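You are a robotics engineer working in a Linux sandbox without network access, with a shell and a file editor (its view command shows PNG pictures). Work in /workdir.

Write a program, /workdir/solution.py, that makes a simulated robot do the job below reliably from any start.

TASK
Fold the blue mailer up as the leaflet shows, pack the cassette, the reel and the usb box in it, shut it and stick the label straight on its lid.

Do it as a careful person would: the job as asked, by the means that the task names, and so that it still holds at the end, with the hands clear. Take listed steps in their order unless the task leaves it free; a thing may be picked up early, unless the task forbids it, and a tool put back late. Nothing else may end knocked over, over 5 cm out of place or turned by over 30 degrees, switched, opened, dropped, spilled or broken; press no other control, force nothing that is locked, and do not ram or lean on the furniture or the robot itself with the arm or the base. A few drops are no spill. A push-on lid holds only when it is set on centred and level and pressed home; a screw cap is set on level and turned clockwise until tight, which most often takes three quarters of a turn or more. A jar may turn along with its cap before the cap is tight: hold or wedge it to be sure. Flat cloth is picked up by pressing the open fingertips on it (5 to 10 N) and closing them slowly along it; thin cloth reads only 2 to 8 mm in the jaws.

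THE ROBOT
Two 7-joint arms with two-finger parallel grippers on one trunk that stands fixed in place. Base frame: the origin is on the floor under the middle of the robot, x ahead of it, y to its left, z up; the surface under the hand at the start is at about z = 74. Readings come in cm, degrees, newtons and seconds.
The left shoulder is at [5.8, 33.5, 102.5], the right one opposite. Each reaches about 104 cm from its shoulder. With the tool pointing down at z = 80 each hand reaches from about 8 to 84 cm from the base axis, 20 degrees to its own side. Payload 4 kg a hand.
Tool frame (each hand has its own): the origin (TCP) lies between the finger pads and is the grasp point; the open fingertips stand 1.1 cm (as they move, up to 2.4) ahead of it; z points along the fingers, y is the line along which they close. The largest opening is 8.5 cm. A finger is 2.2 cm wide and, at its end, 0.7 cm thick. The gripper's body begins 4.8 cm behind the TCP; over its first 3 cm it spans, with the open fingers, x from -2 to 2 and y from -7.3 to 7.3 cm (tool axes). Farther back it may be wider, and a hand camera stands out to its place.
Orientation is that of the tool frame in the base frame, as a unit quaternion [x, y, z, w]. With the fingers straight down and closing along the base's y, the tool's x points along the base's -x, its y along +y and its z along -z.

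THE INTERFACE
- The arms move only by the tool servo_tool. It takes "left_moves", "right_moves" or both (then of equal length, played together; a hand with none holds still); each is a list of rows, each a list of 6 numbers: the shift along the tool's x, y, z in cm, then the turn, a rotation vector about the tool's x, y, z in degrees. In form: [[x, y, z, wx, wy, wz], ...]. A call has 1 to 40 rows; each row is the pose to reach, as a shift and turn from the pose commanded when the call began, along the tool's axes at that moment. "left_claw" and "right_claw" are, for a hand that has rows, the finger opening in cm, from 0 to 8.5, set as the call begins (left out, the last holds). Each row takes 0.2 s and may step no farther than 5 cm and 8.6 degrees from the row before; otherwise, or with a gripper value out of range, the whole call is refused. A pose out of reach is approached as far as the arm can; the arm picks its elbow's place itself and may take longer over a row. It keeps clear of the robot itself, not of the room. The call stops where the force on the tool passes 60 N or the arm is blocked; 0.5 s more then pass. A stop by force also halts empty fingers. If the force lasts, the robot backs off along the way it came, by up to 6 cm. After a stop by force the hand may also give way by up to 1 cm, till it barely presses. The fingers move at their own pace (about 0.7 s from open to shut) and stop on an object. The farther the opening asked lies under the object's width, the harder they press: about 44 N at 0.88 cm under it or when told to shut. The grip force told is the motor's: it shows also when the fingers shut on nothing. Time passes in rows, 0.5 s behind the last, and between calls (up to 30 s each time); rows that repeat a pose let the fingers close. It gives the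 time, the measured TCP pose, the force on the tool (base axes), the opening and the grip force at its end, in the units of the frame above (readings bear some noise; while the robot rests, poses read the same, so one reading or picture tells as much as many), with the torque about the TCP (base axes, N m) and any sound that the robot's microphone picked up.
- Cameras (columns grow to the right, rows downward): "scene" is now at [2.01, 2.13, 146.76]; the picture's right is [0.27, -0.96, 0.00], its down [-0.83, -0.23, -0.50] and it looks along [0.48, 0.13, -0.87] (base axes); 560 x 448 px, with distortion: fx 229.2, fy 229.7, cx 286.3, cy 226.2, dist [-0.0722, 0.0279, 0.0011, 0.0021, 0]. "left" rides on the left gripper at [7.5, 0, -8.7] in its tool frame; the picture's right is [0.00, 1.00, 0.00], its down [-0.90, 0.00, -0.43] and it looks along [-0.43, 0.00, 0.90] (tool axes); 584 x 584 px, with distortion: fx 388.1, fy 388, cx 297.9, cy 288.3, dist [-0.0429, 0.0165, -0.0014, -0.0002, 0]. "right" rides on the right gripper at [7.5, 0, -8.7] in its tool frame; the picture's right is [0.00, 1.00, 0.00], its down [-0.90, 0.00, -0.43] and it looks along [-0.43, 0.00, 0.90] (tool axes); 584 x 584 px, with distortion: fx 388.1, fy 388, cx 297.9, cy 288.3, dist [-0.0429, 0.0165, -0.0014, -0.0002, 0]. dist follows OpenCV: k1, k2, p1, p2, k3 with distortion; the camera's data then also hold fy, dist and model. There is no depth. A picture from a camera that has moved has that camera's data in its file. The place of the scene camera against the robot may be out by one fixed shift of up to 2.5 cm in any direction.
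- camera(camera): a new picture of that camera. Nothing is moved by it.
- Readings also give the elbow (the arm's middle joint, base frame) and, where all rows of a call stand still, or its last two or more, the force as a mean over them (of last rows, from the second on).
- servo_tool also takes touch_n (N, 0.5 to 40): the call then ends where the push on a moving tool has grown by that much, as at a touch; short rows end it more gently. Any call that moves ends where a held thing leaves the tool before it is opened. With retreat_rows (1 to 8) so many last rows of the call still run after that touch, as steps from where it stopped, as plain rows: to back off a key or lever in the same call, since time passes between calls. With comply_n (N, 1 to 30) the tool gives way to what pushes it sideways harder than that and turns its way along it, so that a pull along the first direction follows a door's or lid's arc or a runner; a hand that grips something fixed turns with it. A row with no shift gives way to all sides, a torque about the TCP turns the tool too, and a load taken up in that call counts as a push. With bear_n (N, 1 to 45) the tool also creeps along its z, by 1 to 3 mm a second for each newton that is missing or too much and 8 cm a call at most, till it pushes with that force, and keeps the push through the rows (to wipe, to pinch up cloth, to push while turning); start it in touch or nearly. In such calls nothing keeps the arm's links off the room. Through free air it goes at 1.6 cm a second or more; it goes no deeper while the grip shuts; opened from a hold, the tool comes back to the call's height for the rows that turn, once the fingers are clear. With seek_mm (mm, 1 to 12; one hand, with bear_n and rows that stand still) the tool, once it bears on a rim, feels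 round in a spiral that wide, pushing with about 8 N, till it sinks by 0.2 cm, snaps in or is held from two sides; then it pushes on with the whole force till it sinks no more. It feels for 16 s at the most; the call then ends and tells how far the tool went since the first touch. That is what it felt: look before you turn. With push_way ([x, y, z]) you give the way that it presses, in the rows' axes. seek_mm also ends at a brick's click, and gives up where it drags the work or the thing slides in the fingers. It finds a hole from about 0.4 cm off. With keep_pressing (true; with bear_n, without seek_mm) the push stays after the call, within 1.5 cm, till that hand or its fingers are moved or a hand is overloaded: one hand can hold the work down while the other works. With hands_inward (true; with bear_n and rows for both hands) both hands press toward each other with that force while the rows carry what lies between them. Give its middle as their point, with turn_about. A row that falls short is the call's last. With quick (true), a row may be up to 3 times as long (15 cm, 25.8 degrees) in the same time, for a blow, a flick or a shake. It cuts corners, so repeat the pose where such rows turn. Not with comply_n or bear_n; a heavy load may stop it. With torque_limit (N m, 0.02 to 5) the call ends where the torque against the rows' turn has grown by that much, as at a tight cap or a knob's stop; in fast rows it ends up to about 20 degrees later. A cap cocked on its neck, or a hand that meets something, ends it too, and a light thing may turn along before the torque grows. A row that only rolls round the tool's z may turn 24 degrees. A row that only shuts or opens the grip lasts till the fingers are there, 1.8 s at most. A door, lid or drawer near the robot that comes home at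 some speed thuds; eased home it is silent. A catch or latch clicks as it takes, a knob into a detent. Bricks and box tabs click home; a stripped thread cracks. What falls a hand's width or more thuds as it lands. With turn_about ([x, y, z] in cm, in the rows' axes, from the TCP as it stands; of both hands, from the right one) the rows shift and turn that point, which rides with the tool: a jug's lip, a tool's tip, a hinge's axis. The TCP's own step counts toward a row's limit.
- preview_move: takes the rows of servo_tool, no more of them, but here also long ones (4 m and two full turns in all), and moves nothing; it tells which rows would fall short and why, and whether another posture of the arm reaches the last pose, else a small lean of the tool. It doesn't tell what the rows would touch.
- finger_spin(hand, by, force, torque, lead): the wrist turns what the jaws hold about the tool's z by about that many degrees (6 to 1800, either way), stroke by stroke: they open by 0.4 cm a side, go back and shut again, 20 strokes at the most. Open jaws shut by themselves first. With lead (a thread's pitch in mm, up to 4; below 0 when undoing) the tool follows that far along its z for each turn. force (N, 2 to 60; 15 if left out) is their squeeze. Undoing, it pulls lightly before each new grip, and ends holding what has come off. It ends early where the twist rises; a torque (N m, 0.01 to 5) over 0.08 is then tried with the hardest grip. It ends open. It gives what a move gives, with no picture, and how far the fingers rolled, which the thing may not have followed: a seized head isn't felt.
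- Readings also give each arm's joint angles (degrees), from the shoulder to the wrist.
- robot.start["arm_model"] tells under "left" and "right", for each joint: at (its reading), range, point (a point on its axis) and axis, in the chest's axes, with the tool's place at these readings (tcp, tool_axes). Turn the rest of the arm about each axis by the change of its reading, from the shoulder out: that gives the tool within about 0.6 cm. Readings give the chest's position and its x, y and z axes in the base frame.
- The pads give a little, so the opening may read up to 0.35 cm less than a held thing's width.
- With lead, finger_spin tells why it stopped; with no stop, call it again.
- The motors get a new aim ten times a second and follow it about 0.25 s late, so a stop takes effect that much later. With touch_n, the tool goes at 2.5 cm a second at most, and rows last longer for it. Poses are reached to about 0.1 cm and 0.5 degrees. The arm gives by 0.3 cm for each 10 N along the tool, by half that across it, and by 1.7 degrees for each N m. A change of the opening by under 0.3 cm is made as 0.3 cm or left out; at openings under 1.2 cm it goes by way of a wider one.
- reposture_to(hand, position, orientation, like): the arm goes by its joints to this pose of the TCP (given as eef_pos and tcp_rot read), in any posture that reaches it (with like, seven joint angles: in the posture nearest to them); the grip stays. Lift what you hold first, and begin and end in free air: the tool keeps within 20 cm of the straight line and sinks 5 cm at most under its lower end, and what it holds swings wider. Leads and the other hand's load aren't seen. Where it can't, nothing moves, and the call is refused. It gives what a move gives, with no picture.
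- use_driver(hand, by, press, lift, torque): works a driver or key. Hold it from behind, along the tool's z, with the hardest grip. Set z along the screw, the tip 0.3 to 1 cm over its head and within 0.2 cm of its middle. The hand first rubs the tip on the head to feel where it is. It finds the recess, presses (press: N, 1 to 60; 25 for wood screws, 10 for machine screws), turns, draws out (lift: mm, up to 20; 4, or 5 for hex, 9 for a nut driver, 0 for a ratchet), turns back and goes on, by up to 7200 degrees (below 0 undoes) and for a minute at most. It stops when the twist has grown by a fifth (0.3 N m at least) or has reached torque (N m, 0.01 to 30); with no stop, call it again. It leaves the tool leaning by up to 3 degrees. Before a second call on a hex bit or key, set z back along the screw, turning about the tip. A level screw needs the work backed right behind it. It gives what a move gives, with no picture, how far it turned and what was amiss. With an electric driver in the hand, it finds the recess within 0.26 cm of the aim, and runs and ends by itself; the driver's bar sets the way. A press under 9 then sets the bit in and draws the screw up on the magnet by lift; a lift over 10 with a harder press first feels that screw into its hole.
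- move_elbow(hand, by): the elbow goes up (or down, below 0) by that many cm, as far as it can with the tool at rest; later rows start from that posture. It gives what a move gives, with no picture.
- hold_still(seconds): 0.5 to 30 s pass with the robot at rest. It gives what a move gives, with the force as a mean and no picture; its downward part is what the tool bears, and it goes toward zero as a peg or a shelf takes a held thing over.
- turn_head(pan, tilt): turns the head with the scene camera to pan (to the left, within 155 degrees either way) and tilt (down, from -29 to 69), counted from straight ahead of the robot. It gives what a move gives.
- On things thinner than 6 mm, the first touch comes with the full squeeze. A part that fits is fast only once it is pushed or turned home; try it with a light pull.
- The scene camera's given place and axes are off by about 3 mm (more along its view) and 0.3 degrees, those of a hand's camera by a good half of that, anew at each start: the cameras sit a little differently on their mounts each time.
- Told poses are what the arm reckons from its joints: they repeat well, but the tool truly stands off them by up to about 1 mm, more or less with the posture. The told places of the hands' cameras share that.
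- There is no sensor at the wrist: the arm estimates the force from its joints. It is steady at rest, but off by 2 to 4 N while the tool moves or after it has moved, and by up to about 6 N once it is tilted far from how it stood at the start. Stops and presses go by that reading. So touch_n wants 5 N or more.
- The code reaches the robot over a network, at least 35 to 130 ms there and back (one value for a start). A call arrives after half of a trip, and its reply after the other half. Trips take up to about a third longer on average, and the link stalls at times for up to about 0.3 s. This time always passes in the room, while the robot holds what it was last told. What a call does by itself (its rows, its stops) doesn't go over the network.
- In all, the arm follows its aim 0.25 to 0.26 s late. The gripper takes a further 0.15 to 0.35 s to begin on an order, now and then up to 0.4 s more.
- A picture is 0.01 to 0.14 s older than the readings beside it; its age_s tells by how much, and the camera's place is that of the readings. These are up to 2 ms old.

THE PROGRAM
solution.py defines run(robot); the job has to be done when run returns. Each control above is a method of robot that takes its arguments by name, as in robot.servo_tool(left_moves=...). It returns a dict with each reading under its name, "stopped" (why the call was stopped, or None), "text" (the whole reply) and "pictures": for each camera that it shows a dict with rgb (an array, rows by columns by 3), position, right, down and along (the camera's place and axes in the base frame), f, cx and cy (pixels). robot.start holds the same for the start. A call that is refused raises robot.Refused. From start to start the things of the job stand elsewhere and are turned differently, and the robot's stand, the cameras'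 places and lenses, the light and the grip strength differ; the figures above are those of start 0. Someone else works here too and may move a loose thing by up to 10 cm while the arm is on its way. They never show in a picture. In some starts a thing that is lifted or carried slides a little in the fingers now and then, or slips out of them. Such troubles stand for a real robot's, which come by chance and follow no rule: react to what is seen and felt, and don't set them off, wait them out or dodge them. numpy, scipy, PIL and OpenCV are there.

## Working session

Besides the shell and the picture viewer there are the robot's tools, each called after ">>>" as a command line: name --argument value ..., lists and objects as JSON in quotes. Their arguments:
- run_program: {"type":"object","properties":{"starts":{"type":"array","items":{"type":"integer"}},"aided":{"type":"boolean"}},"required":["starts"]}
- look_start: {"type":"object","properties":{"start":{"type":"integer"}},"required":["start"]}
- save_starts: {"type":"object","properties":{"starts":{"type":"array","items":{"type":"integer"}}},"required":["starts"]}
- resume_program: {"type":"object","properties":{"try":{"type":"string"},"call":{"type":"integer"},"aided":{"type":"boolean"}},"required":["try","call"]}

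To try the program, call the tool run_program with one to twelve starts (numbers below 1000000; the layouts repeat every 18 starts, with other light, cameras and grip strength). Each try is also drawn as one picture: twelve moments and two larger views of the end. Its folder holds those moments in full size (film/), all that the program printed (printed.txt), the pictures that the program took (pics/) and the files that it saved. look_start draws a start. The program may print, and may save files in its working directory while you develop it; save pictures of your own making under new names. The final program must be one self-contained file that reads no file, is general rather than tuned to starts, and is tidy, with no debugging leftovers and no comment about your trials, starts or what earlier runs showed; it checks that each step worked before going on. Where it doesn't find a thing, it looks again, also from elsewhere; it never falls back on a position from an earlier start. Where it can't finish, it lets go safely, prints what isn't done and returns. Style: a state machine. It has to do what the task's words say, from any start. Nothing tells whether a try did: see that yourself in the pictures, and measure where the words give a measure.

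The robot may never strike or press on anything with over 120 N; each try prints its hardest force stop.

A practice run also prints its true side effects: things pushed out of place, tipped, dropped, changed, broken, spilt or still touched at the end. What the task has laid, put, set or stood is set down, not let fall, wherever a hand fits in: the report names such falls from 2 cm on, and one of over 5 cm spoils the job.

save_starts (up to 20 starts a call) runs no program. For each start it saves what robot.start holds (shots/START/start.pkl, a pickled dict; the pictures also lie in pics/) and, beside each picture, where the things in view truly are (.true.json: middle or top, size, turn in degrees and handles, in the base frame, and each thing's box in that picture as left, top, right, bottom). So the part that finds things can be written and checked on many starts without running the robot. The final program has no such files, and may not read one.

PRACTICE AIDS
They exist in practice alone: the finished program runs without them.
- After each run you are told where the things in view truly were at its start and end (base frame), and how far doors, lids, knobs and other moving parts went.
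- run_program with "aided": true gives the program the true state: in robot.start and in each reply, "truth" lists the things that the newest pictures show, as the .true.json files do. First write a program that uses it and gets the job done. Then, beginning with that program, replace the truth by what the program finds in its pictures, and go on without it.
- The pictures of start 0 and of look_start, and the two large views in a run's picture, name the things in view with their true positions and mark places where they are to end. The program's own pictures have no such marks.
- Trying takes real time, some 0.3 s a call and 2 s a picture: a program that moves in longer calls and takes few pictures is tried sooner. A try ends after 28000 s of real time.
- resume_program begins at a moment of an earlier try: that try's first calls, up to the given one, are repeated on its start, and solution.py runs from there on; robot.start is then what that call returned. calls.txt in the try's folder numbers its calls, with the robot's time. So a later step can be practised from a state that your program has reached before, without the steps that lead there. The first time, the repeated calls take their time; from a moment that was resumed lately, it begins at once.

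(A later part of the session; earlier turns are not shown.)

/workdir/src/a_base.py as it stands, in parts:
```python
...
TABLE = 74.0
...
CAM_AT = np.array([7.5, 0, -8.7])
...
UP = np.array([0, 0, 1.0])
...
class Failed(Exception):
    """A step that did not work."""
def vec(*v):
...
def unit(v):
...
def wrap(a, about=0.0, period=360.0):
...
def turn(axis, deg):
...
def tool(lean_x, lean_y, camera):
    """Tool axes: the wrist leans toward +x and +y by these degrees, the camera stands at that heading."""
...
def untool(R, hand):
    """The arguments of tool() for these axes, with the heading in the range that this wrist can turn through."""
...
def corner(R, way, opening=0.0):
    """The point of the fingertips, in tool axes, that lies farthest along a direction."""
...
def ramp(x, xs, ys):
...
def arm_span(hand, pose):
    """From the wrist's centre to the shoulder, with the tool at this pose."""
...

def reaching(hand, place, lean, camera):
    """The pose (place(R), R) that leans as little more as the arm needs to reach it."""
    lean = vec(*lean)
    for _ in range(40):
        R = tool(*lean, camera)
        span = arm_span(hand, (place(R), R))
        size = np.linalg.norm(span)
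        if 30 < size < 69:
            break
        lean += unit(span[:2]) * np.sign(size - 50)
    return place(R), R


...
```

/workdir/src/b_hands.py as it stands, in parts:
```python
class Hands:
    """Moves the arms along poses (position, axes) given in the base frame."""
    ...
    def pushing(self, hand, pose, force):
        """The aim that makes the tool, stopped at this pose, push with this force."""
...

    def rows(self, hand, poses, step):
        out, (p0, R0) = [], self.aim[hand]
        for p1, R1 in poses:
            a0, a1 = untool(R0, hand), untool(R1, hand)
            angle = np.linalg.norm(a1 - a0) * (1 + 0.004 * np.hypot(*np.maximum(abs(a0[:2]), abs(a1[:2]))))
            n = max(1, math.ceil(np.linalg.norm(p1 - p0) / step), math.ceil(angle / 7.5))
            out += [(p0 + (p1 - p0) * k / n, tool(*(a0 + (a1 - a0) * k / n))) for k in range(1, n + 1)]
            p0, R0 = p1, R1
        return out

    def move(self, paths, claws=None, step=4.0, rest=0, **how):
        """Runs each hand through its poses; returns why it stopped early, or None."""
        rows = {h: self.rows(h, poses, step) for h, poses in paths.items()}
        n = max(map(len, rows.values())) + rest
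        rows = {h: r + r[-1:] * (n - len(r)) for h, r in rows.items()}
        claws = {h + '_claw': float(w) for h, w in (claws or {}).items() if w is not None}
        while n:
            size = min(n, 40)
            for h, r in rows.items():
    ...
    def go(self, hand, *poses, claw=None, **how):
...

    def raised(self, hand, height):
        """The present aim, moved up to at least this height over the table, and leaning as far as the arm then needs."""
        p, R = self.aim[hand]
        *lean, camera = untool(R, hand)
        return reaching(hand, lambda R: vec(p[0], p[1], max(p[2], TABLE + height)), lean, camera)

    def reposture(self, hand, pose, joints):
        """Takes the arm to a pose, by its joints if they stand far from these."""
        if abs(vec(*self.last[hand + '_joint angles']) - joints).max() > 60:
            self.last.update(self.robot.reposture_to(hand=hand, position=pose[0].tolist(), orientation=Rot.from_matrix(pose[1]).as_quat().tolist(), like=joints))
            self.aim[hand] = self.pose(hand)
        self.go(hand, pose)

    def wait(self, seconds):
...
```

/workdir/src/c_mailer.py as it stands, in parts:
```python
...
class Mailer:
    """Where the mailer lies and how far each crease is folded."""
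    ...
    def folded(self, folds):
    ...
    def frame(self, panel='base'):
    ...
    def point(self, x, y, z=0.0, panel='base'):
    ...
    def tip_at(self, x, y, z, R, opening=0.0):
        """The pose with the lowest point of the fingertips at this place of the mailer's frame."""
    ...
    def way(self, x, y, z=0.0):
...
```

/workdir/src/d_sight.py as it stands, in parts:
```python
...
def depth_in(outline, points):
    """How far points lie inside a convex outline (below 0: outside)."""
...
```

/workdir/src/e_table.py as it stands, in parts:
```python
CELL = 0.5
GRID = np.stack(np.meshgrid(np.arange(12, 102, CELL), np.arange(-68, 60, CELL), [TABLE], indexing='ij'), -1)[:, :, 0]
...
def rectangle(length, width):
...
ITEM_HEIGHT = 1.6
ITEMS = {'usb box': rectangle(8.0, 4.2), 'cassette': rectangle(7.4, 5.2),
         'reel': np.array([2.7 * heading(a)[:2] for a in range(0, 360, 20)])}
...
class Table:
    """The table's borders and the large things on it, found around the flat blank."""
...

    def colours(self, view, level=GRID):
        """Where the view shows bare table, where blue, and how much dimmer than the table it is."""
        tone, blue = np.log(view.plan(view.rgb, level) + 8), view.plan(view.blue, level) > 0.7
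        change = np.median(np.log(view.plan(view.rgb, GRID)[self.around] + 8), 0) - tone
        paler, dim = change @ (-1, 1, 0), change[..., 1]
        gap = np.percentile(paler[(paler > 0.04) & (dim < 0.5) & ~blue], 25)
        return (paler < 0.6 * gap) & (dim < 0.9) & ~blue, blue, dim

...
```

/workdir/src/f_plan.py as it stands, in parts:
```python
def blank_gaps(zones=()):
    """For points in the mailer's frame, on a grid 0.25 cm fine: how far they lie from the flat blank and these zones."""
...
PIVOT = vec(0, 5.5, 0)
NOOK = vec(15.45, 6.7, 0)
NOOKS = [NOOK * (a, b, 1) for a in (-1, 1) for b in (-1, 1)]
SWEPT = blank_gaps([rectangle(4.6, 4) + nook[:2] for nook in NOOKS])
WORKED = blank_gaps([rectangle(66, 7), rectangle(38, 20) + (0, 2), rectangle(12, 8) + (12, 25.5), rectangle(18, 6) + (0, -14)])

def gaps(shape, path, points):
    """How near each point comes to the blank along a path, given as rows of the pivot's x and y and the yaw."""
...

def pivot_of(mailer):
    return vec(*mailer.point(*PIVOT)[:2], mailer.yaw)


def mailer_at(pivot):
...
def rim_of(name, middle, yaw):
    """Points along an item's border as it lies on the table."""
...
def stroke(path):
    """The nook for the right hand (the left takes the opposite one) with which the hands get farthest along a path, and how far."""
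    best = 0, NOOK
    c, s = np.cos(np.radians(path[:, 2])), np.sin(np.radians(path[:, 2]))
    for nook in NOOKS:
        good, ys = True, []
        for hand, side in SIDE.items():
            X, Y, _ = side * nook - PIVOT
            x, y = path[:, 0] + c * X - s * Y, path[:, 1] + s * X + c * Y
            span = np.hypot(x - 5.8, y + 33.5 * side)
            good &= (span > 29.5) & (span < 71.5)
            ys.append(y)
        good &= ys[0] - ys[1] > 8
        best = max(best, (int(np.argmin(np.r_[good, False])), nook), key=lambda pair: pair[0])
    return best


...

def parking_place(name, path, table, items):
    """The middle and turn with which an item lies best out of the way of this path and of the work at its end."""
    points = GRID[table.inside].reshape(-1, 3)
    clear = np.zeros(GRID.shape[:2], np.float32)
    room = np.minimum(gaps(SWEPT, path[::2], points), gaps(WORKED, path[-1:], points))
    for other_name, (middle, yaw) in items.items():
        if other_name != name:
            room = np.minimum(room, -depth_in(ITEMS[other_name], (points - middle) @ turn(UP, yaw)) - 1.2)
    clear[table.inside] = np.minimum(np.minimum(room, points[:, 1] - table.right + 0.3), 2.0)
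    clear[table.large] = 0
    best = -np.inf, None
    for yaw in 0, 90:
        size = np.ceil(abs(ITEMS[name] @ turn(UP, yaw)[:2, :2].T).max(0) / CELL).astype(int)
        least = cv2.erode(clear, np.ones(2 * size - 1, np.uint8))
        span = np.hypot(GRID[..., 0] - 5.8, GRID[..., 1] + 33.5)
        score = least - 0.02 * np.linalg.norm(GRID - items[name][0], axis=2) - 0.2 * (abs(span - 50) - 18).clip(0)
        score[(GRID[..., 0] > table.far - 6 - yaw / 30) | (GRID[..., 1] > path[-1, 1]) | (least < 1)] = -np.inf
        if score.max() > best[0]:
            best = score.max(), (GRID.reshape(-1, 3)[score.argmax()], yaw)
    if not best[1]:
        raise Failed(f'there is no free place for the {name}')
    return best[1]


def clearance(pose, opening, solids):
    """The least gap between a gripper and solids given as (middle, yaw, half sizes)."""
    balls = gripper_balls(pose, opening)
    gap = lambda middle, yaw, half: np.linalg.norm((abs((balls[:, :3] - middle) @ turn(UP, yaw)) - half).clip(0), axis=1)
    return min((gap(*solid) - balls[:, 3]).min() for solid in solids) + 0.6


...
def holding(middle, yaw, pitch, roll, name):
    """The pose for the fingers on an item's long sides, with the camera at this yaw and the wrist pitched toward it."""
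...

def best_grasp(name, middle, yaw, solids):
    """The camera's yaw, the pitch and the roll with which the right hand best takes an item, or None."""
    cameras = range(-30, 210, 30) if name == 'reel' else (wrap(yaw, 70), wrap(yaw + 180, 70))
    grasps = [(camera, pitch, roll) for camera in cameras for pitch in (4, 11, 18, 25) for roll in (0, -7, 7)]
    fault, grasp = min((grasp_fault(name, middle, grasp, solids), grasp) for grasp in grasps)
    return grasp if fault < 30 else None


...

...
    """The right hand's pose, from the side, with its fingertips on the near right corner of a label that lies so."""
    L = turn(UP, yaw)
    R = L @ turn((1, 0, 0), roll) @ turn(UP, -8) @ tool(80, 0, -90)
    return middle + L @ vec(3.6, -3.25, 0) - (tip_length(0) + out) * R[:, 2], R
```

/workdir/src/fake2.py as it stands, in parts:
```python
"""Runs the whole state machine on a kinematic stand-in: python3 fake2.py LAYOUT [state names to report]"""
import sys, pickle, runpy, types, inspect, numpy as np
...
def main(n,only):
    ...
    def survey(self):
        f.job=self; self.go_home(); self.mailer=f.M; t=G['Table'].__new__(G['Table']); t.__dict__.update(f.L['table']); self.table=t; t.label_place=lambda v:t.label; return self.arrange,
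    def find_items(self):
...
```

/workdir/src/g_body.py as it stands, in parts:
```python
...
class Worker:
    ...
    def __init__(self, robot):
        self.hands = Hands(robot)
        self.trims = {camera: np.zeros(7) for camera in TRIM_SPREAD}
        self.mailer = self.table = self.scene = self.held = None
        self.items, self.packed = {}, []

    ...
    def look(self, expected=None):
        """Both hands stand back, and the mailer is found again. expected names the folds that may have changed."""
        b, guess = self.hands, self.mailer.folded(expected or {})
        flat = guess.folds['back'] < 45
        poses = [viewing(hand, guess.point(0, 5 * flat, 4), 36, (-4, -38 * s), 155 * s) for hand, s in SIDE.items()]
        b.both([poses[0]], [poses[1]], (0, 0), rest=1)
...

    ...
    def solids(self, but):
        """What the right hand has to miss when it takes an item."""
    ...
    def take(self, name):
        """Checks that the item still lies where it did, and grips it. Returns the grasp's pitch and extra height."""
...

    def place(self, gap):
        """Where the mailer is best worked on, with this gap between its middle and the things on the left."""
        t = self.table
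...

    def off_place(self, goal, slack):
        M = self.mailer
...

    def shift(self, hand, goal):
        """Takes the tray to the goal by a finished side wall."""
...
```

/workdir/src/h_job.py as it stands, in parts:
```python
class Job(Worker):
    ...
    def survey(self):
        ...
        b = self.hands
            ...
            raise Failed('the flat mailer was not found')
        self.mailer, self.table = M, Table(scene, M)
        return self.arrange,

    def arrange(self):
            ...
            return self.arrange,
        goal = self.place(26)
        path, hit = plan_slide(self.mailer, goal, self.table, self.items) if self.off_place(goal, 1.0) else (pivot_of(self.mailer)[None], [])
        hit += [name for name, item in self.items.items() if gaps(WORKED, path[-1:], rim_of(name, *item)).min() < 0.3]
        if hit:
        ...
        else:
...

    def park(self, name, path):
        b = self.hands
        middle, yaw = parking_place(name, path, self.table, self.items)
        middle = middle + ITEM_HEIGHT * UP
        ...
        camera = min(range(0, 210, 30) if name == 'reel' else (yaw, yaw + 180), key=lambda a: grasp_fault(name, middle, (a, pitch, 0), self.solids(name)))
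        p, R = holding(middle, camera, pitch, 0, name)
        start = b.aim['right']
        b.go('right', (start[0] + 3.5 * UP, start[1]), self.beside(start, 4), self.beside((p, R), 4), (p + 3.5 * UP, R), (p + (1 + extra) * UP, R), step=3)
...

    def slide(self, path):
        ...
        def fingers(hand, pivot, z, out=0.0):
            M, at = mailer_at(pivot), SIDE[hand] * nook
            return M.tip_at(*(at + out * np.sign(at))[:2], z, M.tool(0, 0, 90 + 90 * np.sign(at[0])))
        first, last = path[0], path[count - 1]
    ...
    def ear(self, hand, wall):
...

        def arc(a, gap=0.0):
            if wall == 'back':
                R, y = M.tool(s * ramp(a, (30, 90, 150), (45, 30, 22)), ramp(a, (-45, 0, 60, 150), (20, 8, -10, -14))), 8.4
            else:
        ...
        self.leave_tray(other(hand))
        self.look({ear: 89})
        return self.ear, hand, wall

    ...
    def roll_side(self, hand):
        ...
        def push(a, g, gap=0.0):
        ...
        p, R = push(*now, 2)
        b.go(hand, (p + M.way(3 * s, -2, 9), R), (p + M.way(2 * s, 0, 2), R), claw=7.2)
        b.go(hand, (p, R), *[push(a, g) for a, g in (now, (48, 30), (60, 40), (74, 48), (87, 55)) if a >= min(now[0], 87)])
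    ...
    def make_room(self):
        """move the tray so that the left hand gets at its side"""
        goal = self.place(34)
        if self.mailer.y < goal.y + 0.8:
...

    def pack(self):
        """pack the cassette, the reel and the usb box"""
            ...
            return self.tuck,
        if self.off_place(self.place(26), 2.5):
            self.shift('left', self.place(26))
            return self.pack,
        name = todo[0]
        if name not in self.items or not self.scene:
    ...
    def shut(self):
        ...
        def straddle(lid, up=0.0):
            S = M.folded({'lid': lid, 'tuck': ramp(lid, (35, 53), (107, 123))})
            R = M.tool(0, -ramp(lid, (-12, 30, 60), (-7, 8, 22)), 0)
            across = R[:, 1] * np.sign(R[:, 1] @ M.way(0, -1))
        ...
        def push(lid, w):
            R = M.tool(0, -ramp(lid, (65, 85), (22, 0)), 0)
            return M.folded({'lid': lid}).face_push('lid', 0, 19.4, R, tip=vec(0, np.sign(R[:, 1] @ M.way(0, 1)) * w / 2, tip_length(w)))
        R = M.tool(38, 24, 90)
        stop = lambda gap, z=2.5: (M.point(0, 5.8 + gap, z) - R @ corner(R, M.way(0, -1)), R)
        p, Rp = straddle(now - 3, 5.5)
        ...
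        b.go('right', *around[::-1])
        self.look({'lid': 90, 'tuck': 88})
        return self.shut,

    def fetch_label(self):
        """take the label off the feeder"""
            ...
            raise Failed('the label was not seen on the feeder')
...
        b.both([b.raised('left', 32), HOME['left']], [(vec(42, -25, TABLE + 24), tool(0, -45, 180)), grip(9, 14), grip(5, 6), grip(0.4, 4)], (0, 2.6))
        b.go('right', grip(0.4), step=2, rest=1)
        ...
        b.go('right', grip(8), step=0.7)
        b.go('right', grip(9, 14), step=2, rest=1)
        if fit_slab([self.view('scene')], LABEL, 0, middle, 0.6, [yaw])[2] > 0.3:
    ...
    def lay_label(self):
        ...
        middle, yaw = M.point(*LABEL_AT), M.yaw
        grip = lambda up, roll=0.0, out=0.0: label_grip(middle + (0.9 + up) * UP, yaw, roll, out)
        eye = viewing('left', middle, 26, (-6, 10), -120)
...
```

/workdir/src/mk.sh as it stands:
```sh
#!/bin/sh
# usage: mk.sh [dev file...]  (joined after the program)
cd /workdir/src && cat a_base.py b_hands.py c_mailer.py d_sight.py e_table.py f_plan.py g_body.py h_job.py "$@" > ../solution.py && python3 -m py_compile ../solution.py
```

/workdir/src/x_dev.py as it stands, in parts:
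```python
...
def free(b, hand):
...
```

```bash
cd /workdir/src; python3 - <<'E'
def sub(f,*pairs):
    s=open(f).read()
    for a,b in pairs:
        assert a in s,(f,a)
        s=s.replace(a,b)
    open(f,'w').write(s)
open('/workdir/src/sub.py','w').write('''def sub(f,*pairs):
    f='/workdir/src/'+f; s=open(f).read()
    for a,b in pairs:
        if isinstance(a,tuple): a=s[s.index(a[0]):s.index(a[1],s.index(a[0]))] if a[1] else s[s.index(a[0]):]
        assert a in s,(f,a)
        s=s.replace(a,b)
    open(f,'w').write(s)
''')
from sub import sub
sub('a_base.py',(("def reaching(",None),'''def in_reach(hand, pose):
    """The pose, leaning about its fingertips by as little as the arm needs to get there."""
    p, R = pose
    tip = p + 2 * R[:, 2]
    for _ in range(80):
        span = arm_span(hand, (p, R))
        size = np.linalg.norm(span)
        if 27.5 < size < 72.2:
            break
        R = turn(unit(np.cross(span, R[:, 2])), math.copysign(0.3, size - 50)) @ R
        p = tip - 2 * R[:, 2]
    return p, R


def viewing(hand, target, distance, lean, camera):
    """A pose in reach in which the hand's camera has the target in the part of its picture that the fingers leave free."""
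    lean = vec(*lean)
    for _ in range(40):
        R = tool(*lean, camera)
        p = target - R @ (CAM_AT + distance * vec(-0.26, 0, 0.966))
        span = arm_span(hand, (p, R))
        size = np.linalg.norm(span)
        if 30 < size < 69:
            break
        lean += unit(span[:2]) * np.sign(size - 50)
    return p, R
'''))
sub('b_hands.py',(("    def raised","    def reposture"),'''    def raised(self, hand, height):
        """The present aim, moved straight up to at least this height over the table."""
        p, R = self.aim[hand]
        return vec(p[0], p[1], max(p[2], TABLE + height)), R

'''),(("    def rows(","    def move("),'''    def rows(self, hand, poses, step):
        """Steps through the poses, turning by lean and heading so that the wrist keeps within its range."""
        out = [self.aim[hand]]
        for p1, R1 in poses:
            (p0, R0), n = out[-1], 1
            a0, a1 = untool(R0, hand), untool(R1, hand)
            while True:
                leg = out[-1:] + [in_reach(hand, (p0 + (p1 - p0) * k / n, tool(*(a0 + (a1 - a0) * k / n)))) for k in range(1, n + 1)]
                worst = max(max(np.linalg.norm(q - p) / min(step, 4.8), np.linalg.norm(cv2.Rodrigues(R.T @ S)[0]) / 0.14) for (p, R), (q, S) in zip(leg, leg[1:]))
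                if worst < 1.001 and n >= abs(a1[2] - a0[2]) / 8 or n > 150:
                    break
                n = max(n + 1, math.ceil(n * min(worst, 3) - 0.01))
            out += leg[1:]
        return out[1:]

'''))
sub('f_plan.py',("NOOK = vec(15.45, 6.7, 0)","NOOK = vec(15.1, 7.05, 0)"),
 ("rectangle(4.6, 4) + nook[:2]","rectangle(4, 4.4) + nook[:2]"),
 ("WORKED = blank_gaps([rectangle(66, 7), rectangle(38, 20) + (0, 2), rectangle(12, 8) + (12, 25.5), rectangle(18, 6) + (0, -14)])",
  "WORKED = blank_gaps([rectangle(66, 7), rectangle(36, 20), rectangle(15, 7) + (14, 25), rectangle(18, 6) + (0, -14)])\nAROUND_BOX = rectangle(37, 20) + (0, 2)"),
 ("        good &= ys[0] - ys[1] > 8\n","        good &= (ys[0] - ys[1] > 8) & (abs(wrap(path[:, 2] - 90 * np.sign(nook[1]), 90) - 90) < 118)\n"),
 ("def pivot_of(mailer):",'''def work_gaps(places, points):
    """How far points lie from where the hands work, on the flat blank at the first place and on the box at the second."""
    R, t = places[1].frame()
    return np.minimum(gaps(WORKED, pivot_of(places[0])[None], points), -depth_in(AROUND_BOX, (points[:, :2] - t[:2]) @ R[:2, :2]))


def pivot_of(mailer):'''),
 (("def parking_place","def clearance"),'''def parking_places(name, path, places, table, items):
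    """The middles and turns with which an item lies out of the way of this path and of the work, the best first."""
    points = GRID[table.inside]
    room = np.min([gaps(SWEPT, path[::2], points), work_gaps(places, points) + 0.3, points[:, 1] - table.right + 0.3]
                  + [-depth_in(ITEMS[n], (points - middle) @ turn(UP, yaw)) - 1.2 for n, (middle, yaw) in items.items() if n != name], 0)
    clear = np.zeros(GRID.shape[:2], np.float32)
    clear[table.inside] = np.minimum(room, 2.0)
    found = []
    for yaw in 0, 90:
        size = np.ceil(abs(ITEMS[name] @ turn(UP, yaw)[:2, :2].T).max(0) / CELL).astype(int)
        least = cv2.erode(clear, np.ones(2 * size - 1, np.uint8))
        good = (least >= 1) & (GRID[..., 0] < table.far - 6) & (GRID[..., 1] < places[0].y)
        score = least[good] - 0.02 * np.linalg.norm(GRID[good] - items[name][0], axis=1)
        found += [(s, middle + ITEM_HEIGHT * UP, yaw) for s, middle in zip(score, GRID[good])]
    return [place[1:] for place in sorted(found, key=lambda place: -place[0])]


'''),
 ("def best_grasp(name, middle, yaw, solids):","def best_grasp(name, middle, yaw, solids, pitches=(4, 11, 18, 25), rolls=(0, -7, 7)):"),
 ("for pitch in (4, 11, 18, 25) for roll in (0, -7, 7)]","for pitch in pitches for roll in rolls]"),
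 ("def label_grip(middle, yaw, roll=0.0, out=0.0):","def label_grip(middle, yaw, skew, roll=0.0, out=0.0):"),("turn(UP, -8)","turn(UP, skew)"),("vec(3.6, -3.25, 0)","vec(3.6, -3.4, 0)"))
sub('g_body.py',("self.mailer = self.table = self.scene = self.held = None","self.mailer = self.table = self.places = self.scene = self.held = self.skew = None"),
 (("    def place(self, gap):","    def off_place"),''),("(-4, -38 * s), 155 * s)","(-4, -38 * s), 142 * s)"))
sub('e_table.py',("    def colours(self",'''    def places(self):
        """Where the mailer is best worked on: flat, and once its right side is done."""
        left, x = GRID[self.large][:, 1].min(), min(max(47, self.near + 14.5), self.far - 29.6)
        y = ramp(x, (44, 47), (-3, -1))
        return Mailer(x, min(y, left - 26.5), -90), Mailer(max(47.5, self.near + 9.5), min(y, left - 35), -90)

    def colours(self'''))
sub('h_job.py',("        self.mailer, self.table = M, Table(scene, M)\n","        self.mailer, self.table = M, Table(scene, M)\n        self.places = self.table.places()\n"),
 ("goal = self.place(26)\n        path","goal = self.places[0]\n        path"),
 ("if gaps(WORKED, path[-1:], rim_of(name, *item)).min() < 0.3]","if work_gaps((mailer_at(path[-1]), self.places[1]), rim_of(name, *item)).min() < 0]"),
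 (("        middle, yaw = parking_place(","        p, R = holding(middle, camera"),'''        solids = self.solids(name)
        grasp = best_grasp(name, *self.items[name], solids) or (0, 4, 0)
        for middle, yaw in parking_places(name, path, (mailer_at(path[-1]), self.places[1]), self.table, self.items)[:3000:6]:
            camera = best_grasp(name, middle, yaw, solids, grasp[1:2], (0,), 15)
            if camera:
                break
        else:
            raise Failed(f'there is no free place for the {name}')
        pitch, extra = self.take(name)
'''),("holding(middle, camera, pitch, 0, name)\n        start = b.aim","holding(middle, camera[0], pitch, 0, name)\n        start = b.aim"),
 ("M.tool(0, 0, 90 + 90 * np.sign(at[0])))","M.tool(0, 0, -90 * np.sign(at[1])))"),
 ("ramp(a, (-45, 0, 60, 150), (20, 8, -10, -14))","ramp(a, (-45, 0, 60, 150), (-6, -6, -10, -14))"),
 ("        self.look({ear: 89})","        self.look({ear: 89, wall: 82})"),
 ("(p + M.way(3 * s, -2, 9), R), (p + M.way(2 * s, 0, 2), R), claw=7.2)","(p + M.way(2 * s, -2, 10), R), (p + M.way(0.7 * s, 0, 3), R), claw=7.2)"),
 (("        goal = self.place(34)","    def pack"),'''        if not self.off_place(self.places[1], 1.6):
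            return self.square, 'left'
        self.shift('right', self.places[1].folded(self.mailer.folds))
        return self.make_room,

'''),
 (("        if self.off_place(self.place(26), 2.5):","        name = todo[0]"),''),
 ("R = M.tool(0, -ramp(lid, (-12, 30, 60), (-7, 8, 22)), 0)","R = M.tool(0, -ramp(lid, (-12, 30, 60), (-7, 8, 22)), 180)"),
 ("R = M.tool(0, -ramp(lid, (65, 85), (22, 0)), 0)","R = M.tool(0, -ramp(lid, (65, 85), (22, 0)), 180)"),
 (("        R = M.tool(38, 24, 90)\n        stop","        self.look({'lid': 90, 'tuck'"),'''        R = M.tool(-38, 24, 90)
        stop = lambda gap, z=2.5: (M.point(0, 5.8 + gap, z) - R @ corner(R, M.way(0, -1)), R)
        around = [M.tip_at(-20, 0, 20, M.tool(-25, 0, 0)), M.tip_at(-15, 10, 17, M.tool(-35, 15, 70)), M.tip_at(-7, 11, 9, R), stop(3.5, 4), stop(1.5)]
        p, Rp = straddle(now - 3, 5.5)
        b.go('right', (p + M.way(14, -3, 2), M.tool(15, 0, 180)), (p, Rp), straddle(now - 3, 3), claw=4.7)
        b.go('right', straddle(now - 3), step=1)
        b.go('right', *map(straddle, np.arange(now + 2, 33, 5)), straddle(max(now, 35)))
        b.go('left', *around)
        b.go('left', stop(-0.1), step=1, rest=1)
        for lid in 41, 49, 54, 58, 62, 66:
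            b.go('right', straddle(lid))
        b.go('right', push(66, 5.8), claw=5.8, rest=2)
        b.go('right', push(69, 5.8), push(72, 5.8))
        b.go('right', push(72, 7), claw=7, rest=2)
        b.go('right', *[push(lid, 7) for lid in (76, 80, 83, 86, 90, 92)], b.pushing('right', push(92, 7), -10 * UP), rest=1)
        b.wait(6)
        p, Rp = push(90, 7)
        b.go('right', (p + 5 * UP, Rp), (p + M.way(10, 0, 12), Rp))
        b.go('left', *around[::-1])
'''),
 ("        grip = lambda up, out=0.0: label_grip(middle + up * UP, yaw, out=out)","        self.skew = float(np.clip(-100 - yaw, -8, 0))\n        grip = lambda up, out=0.0: label_grip(middle + up * UP, yaw, self.skew, out=out)"),
 ("[(vec(42, -25, TABLE + 24), tool(0, -45, 180)), grip(9, 14), grip(5, 6), grip(0.4, 4)], (0, 2.6))","[self.by_feeder(), grip(10, 4.5), grip(0.4, 4.5)], (0, 2.6))"),
 ("b.go('right', grip(9, 14), step=2, rest=1)","b.go('right', grip(10), self.by_feeder(), step=2, rest=1)"),
 ("    def fetch_label(self):",'''    def by_feeder(self):
        return label_grip(vec(48, max(self.mailer.y + 8, 0), TABLE + 19), -85, self.skew)

    def fetch_label(self):'''),
 ("yaw, roll, out)","yaw, self.skew, roll, out)"))
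sub('f_plan.py',("rolls=(0, -7, 7)):","rolls=(0, -7, 7), worst=30):"),("if fault < 30 else","if fault < worst else"))
sub('fake2.py',("t.label_place=lambda v:t.label;","t.label_place=lambda v:t.label; self.places=t.places();"))
E
cat > p1.py <<'E'

def run(robot):
    b = Hands(robot)
    out = []
    for hand, pts in (('right', [(46.2, -18, 2.4, -33, 0), (44, -18, 2.4, -33, 0), (42, -18, 2.4, -33, 0), (40, -18, 2.4, -33, 0), (31, -30, 2, 0, 0), (29, -30, 2, 0, 0), (77.5, -20, 2, 0, 0), (79, -20, 2, 0, 0),
                                 (29, 42, 8, -17, -78), (27, 38, 8, -17, -78), (24, 38, 8, -17, -78), (22, 35, 8, -17, -78)]),
                      ('left', [(30, 1, 1, -22, 0), (28, 1, 1, -30, 0), (40, 1, 1, -41, 10), (37, 3, 1, -41, 10)])):
        for x, y, z, lx, ly in pts:
            R = tool(lx, ly, 180); p = vec(x, y, TABLE + z) - 2.4 * R[:, 2]
            p0, R0 = b.aim[hand]
            rows = [[*map(float, R0.T @ (q - p0)), *map(float, Rot.from_matrix(R0.T @ R).as_rotvec(degrees=True))] for q in (p + 15 * UP, p)]
            r = robot.preview_move(**{hand + '_moves': rows})
            print(hand[0], round(np.linalg.norm(arm_span(hand, (p, R))), 1), np.round(p - 31 * R[:, 2]), r['text'][:230].replace('\n', ' '))
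E
./mk.sh; cd /tmp; export OMP_NUM_THREADS=1 OPENBLAS_NUM_THREADS=1; (ENV=1 python3 /workdir/src/fake2.py 4,10 > a.txt 2>&1 &  ENV=1 python3 /workdir/src/fake2.py 8,7 > b.txt 2>&1; wait); cat a.txt b.txt | sed 's/[rl]:\(near\|far\)\/ [-0-9.]*\(\[[^]]*\]\)\?,\? *//g' | grep -v ': *$' | cut -c1-220; cd /workdir/src; ./mk.sh p1.py
```

```text
LAYOUT 4
90 back_wall:1155: r:FENCE/cam 0.1[12.0,24.7,0.6], r:usb box/link+ -0.4[12.0,24.7,0.6]
100 back_wall:1161: r:usb box/link+ -0.2[9.5,24.7,0.6]
181 ear:1207: l:LEAFLET/body -0.0[-13.7,10.8,3.4], l:LEAFLET/box -0.6[-16.7,10.8,9.4]
331 look>look:870: r:UNREACHED/ -0.0[15.8,-2.5,18.9], r:joint/7 0.0[15.8,-2.5,18.9], 
508 tuck:1363: r:joint/2 0.0[5.2,4.9,17.0]
560 wing:1390: l:LEAFLET/body -1.1[-19.2,12.6,12.6]
632 fetch_label:1462: r:FEEDER/tip- 0.0[-41.6,-11.0,7.9]
time 702
LAYOUT 10
223 ear:1207: l:LEAFLET/body -0.7[-13.7,10.8,3.4], l:LEAFLET/box -1.3[-16.7,10.8,9.4]
545 tuck:1363: r:joint/2 0.0[5.2,4.9,17.0]
669 fetch_label:1462: r:FEEDER/tip- 0.1[-38.6,-7.4,7.9]
time 739
LAYOUT 8
Trying to clear the items away and turn the blank square to the robot: there is no free place for the reel
Trying to clear the items away and turn the blank square to the robot: there is no free place for the reel
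Trying to clear the items away and turn the blank square to the robot: there is no free place for the reel
Trying to clear the items away and turn the blank square to the robot: there is no free place for the reel
Trying to clear the items away and turn the blank square to the robot: there is no free place for the reel
Trying to clear the items away and turn the blank square to the robot: there is no free place for the reel
Trying to clear the items away and turn the blank square to the robot: there is no free place for the reel
Trying to clear the items away and turn the blank square to the robot: there is no free place for the reel
Trying to clear the items away and turn the blank square to the robot: there is no free place for the reel
Trying to clear the items away and turn the blank square to the robot: there is no free place for the reel
Trying to clear the items away and turn the blank square to the robot: there is no free place for the reel
Not done: clear the items away and turn the blank square to the robot, and all that comes after it.
time 54
LAYOUT 7
74 back_wall:1155: r:usb box/tip+ 0.4
255 pry_side>pry:1244: r:cassette/tip+ -0.1[25.3,0.0,1.5], r:cassette/tip- -0.7[24.8,0.0,0.3]
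259 pry_side>pry:1244: r:cassette/tip- 0.1[22.4,-0.0,0.5]
276 raise_side:1261: r:cassette/tip- -0.6[23.4,0.0,0.7]
290 roll_side:1291: r:cassette/link- -0.4[21.0,2.4,3.5]
470 tuck:1363: r:joint/2 0.2
593 fetch_label:1462: r:FEEDER/tip- -0.1[-39.2,2.7,7.9]
595 fetch_label:1463: r:FEEDER/tip- 0.0[-39.2,2.7,8.2]
time 664
```

>>> run_program --starts '[6]' --aided true

```text
start 6: the program ran to its end; ended at 1 s after 16 calls; force stops 0; side effects: none; picture: runs/046_start6/film.png
truly, at the start (base frame, cm): blue mailer middle [45.4, 0.3, 74.1], turned -85.0 degrees; cassette middle [76.5, -14.7, 74.8], turned -70.0 degrees; blue mailer inside top [45.8, 0.3, 74.3], turned -85.0 degrees; reel middle [45.3, -29.3, 74.8], turned -78.0 degrees; usb box middle [64.8, -19.9, 74.8], turned 152.0 degrees; label middle [50.0, 43.0, 81.5], turned -73.0 degrees; blue mailer left back ear middle [53.0, 12.6, 74.1], turned to 0.0 degrees (shut 90.0, open 0.0); blue mailer left outer wall middle [44.2, 12.9, 74.1], turned to -0.0 degrees (shut 90.0, open 0.0); blue mailer left wall top middle [43.8, 16.4, 74.1], turned to 0.0 degrees (shut 90.0, open 0.0); blue mailer left lid wing middle [61.9, 12.6, 74.1], turned to 0.0 degrees (shut 90.0, open 0.0); blue mailer left inner wall middle [43.5, 19.9, 74.1], turned to 0.0 degrees (shut 90.0, open 0.0); blue mailer back wall middle [54.2, 1.2, 74.1], turned to -0.0 degrees (shut 90.0, open 0.0); blue mailer right inner wall middle [47.2, -19.3, 74.1], turned to 0.0 degrees (shut 90.0, open 0.0); blue mailer lid middle [62.9, 2.0, 74.1], turned to -0.0 degrees (shut 90.0, open 0.0); blue mailer right wall top middle [46.9, -15.8, 74.1], turned to 0.0 degrees (shut 90.0, open 0.0); blue mailer left front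 ear middle [35.5, 10.9, 74.1], turned to -0.0 degrees (shut 90.0, open 0.0)
truly, at the end (base frame, cm): blue mailer middle [45.4, 0.3, 74.1], turned -85.0 degrees; cassette middle [76.5, -14.7, 74.8], turned -70.0 degrees; blue mailer inside top [45.8, 0.3, 74.3], turned -85.0 degrees; reel middle [45.3, -29.3, 74.8], turned -78.0 degrees; usb box middle [64.8, -19.9, 74.8], turned 152.0 degrees; label middle [50.0, 43.0, 81.5], turned -73.0 degrees; blue mailer left back ear middle [53.0, 12.6, 74.1], turned to 0.0 degrees (shut 90.0, open 0.0); blue mailer left outer wall middle [44.2, 12.9, 74.1], turned to -0.0 degrees (shut 90.0, open 0.0); blue mailer left wall top middle [43.8, 16.4, 74.1], turned to 0.0 degrees (shut 90.0, open 0.0); blue mailer left lid wing middle [61.9, 12.6, 74.1], turned to 0.0 degrees (shut 90.0, open 0.0); blue mailer left inner wall middle [43.5, 19.9, 74.1], turned to 0.0 degrees (shut 90.0, open 0.0); blue mailer back wall middle [54.2, 1.2, 74.1], turned to -0.0 degrees (shut 90.0, open 0.0); blue mailer right inner wall middle [47.2, -19.3, 74.1], turned to 0.0 degrees (shut 90.0, open 0.0); blue mailer lid middle [62.9, 2.0, 74.1], turned to -0.0 degrees (shut 90.0, open 0.0); blue mailer right wall top middle [46.9, -15.8, 74.1], turned to 0.0 degrees (shut 90.0, open 0.0); blue mailer left front ear middle [35.5, 10.9, 74.1], turned to -0.0 degrees (shut 90.0, open 0.0)
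truly, parts that move: blue mailer left back ear turns from 90 (shut) to 0 (open) degrees: 0 at the start, 0 to 0 on the way, 0 at the end; blue mailer left outer wall turns from 90 (shut) to 0 (open) degrees: -0 at the start, -0 to -0 on the way, -0 at the end; blue mailer left wall top turns from 90 (shut) to 0 (open) degrees: 0 at the start, 0 to 0 on the way, 0 at the end; blue mailer left lid wing turns from 90 (shut) to 0 (open) degrees: 0 at the start, 0 to 0 on the way, 0 at the end; blue mailer left inner wall turns from 90 (shut) to 0 (open) degrees: 0 at the start, 0 to 0 on the way, 0 at the end; blue mailer back wall turns from 90 (shut) to 0 (open) degrees: -0 at the start, -0 to -0 on the way, -0 at the end; blue mailer right inner wall turns from 90 (shut) to 0 (open) degrees: 0 at the start, 0 to 0 on the way, 0 at the end; blue mailer lid turns from 90 (shut) to 0 (open) degrees: -0 at the start, -0 to -0 on the way, -0 at the end
r 27.2 [ 28. -18. 104.] every row is in reach
r 25.4 [ 26. -18. 104.] every row is in reach
r 23.8 [ 24. -18. 104.] every row is in reach
r 22.4 [ 22. -18. 104.] right hand would fall short: row 2 (row 2: joint 4 at its end (1 is at the shoulder); short by 5.7 cm and 0.0 degrees; no clear posture reaches the last pose from here; it does with the tool turned by [-13.0, 0.0, -8.0] degrees ab
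r 26.4 [ 31. -30. 109.] every row is in reach
r 24.5 [ 29. -30. 109.] every row is in reach
r 73.3 [ 78. -20. 109.] right hand would fall short: row 1, 2 (row 1: joint 4 at its end (1 is at the shoulder); short by 3.0 cm and 0.0 degrees; another posture of the arm reaches the last pose)
r 74.8 [ 79. -20. 109.] right hand would fall short: row 1, 2 (row 1: joint 4 at its end (1 is at the shoulder); short by 4.8 cm and 0.0 degrees; no clear posture reaches the last pose from here; it does with the tool turned by [11.0, -11.0, 0.0] degrees
r 48.6 [22. 10. 88.] every row is in reach
r 44.3 [20.  6. 88.] every row is in reach
r 43.5 [17.  6. 88.] every row is in reach
r 40.3 [15.  3. 88.] every row is in reach
l 34.7 [ 17.   1. 106.] every row is in reach
l 33.0 [ 11.   1. 104.] every row is in reach
l 30.0 [ 18.   6. 100.] every row is in reach
l 27.0 [ 15.   8. 100.] every row is in reach
```

```bash
cd /workdir; ls; ls src; wc -l src/*.py
```

```text
__pycache__
dev
pics
runs
shots
solution.py
src
start0
a_base.py
b_hands.py
c_mailer.py
d_sight.py
e_table.py
f_plan.py
fake.py
fake2.py
g_body.py
h_job.py
mk.sh
old
p1.py
sub.py
x_dev.py
  122 src/a_base.py
  125 src/b_hands.py
   91 src/c_mailer.py
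  208 src/d_sight.py
  143 src/e_table.py
  149 src/f_plan.py
  111 src/fake.py
   66 src/fake2.py
  190 src/g_body.py
  509 src/h_job.py
   13 src/p1.py
    7 src/sub.py
   45 src/x_dev.py
 1779 total
```

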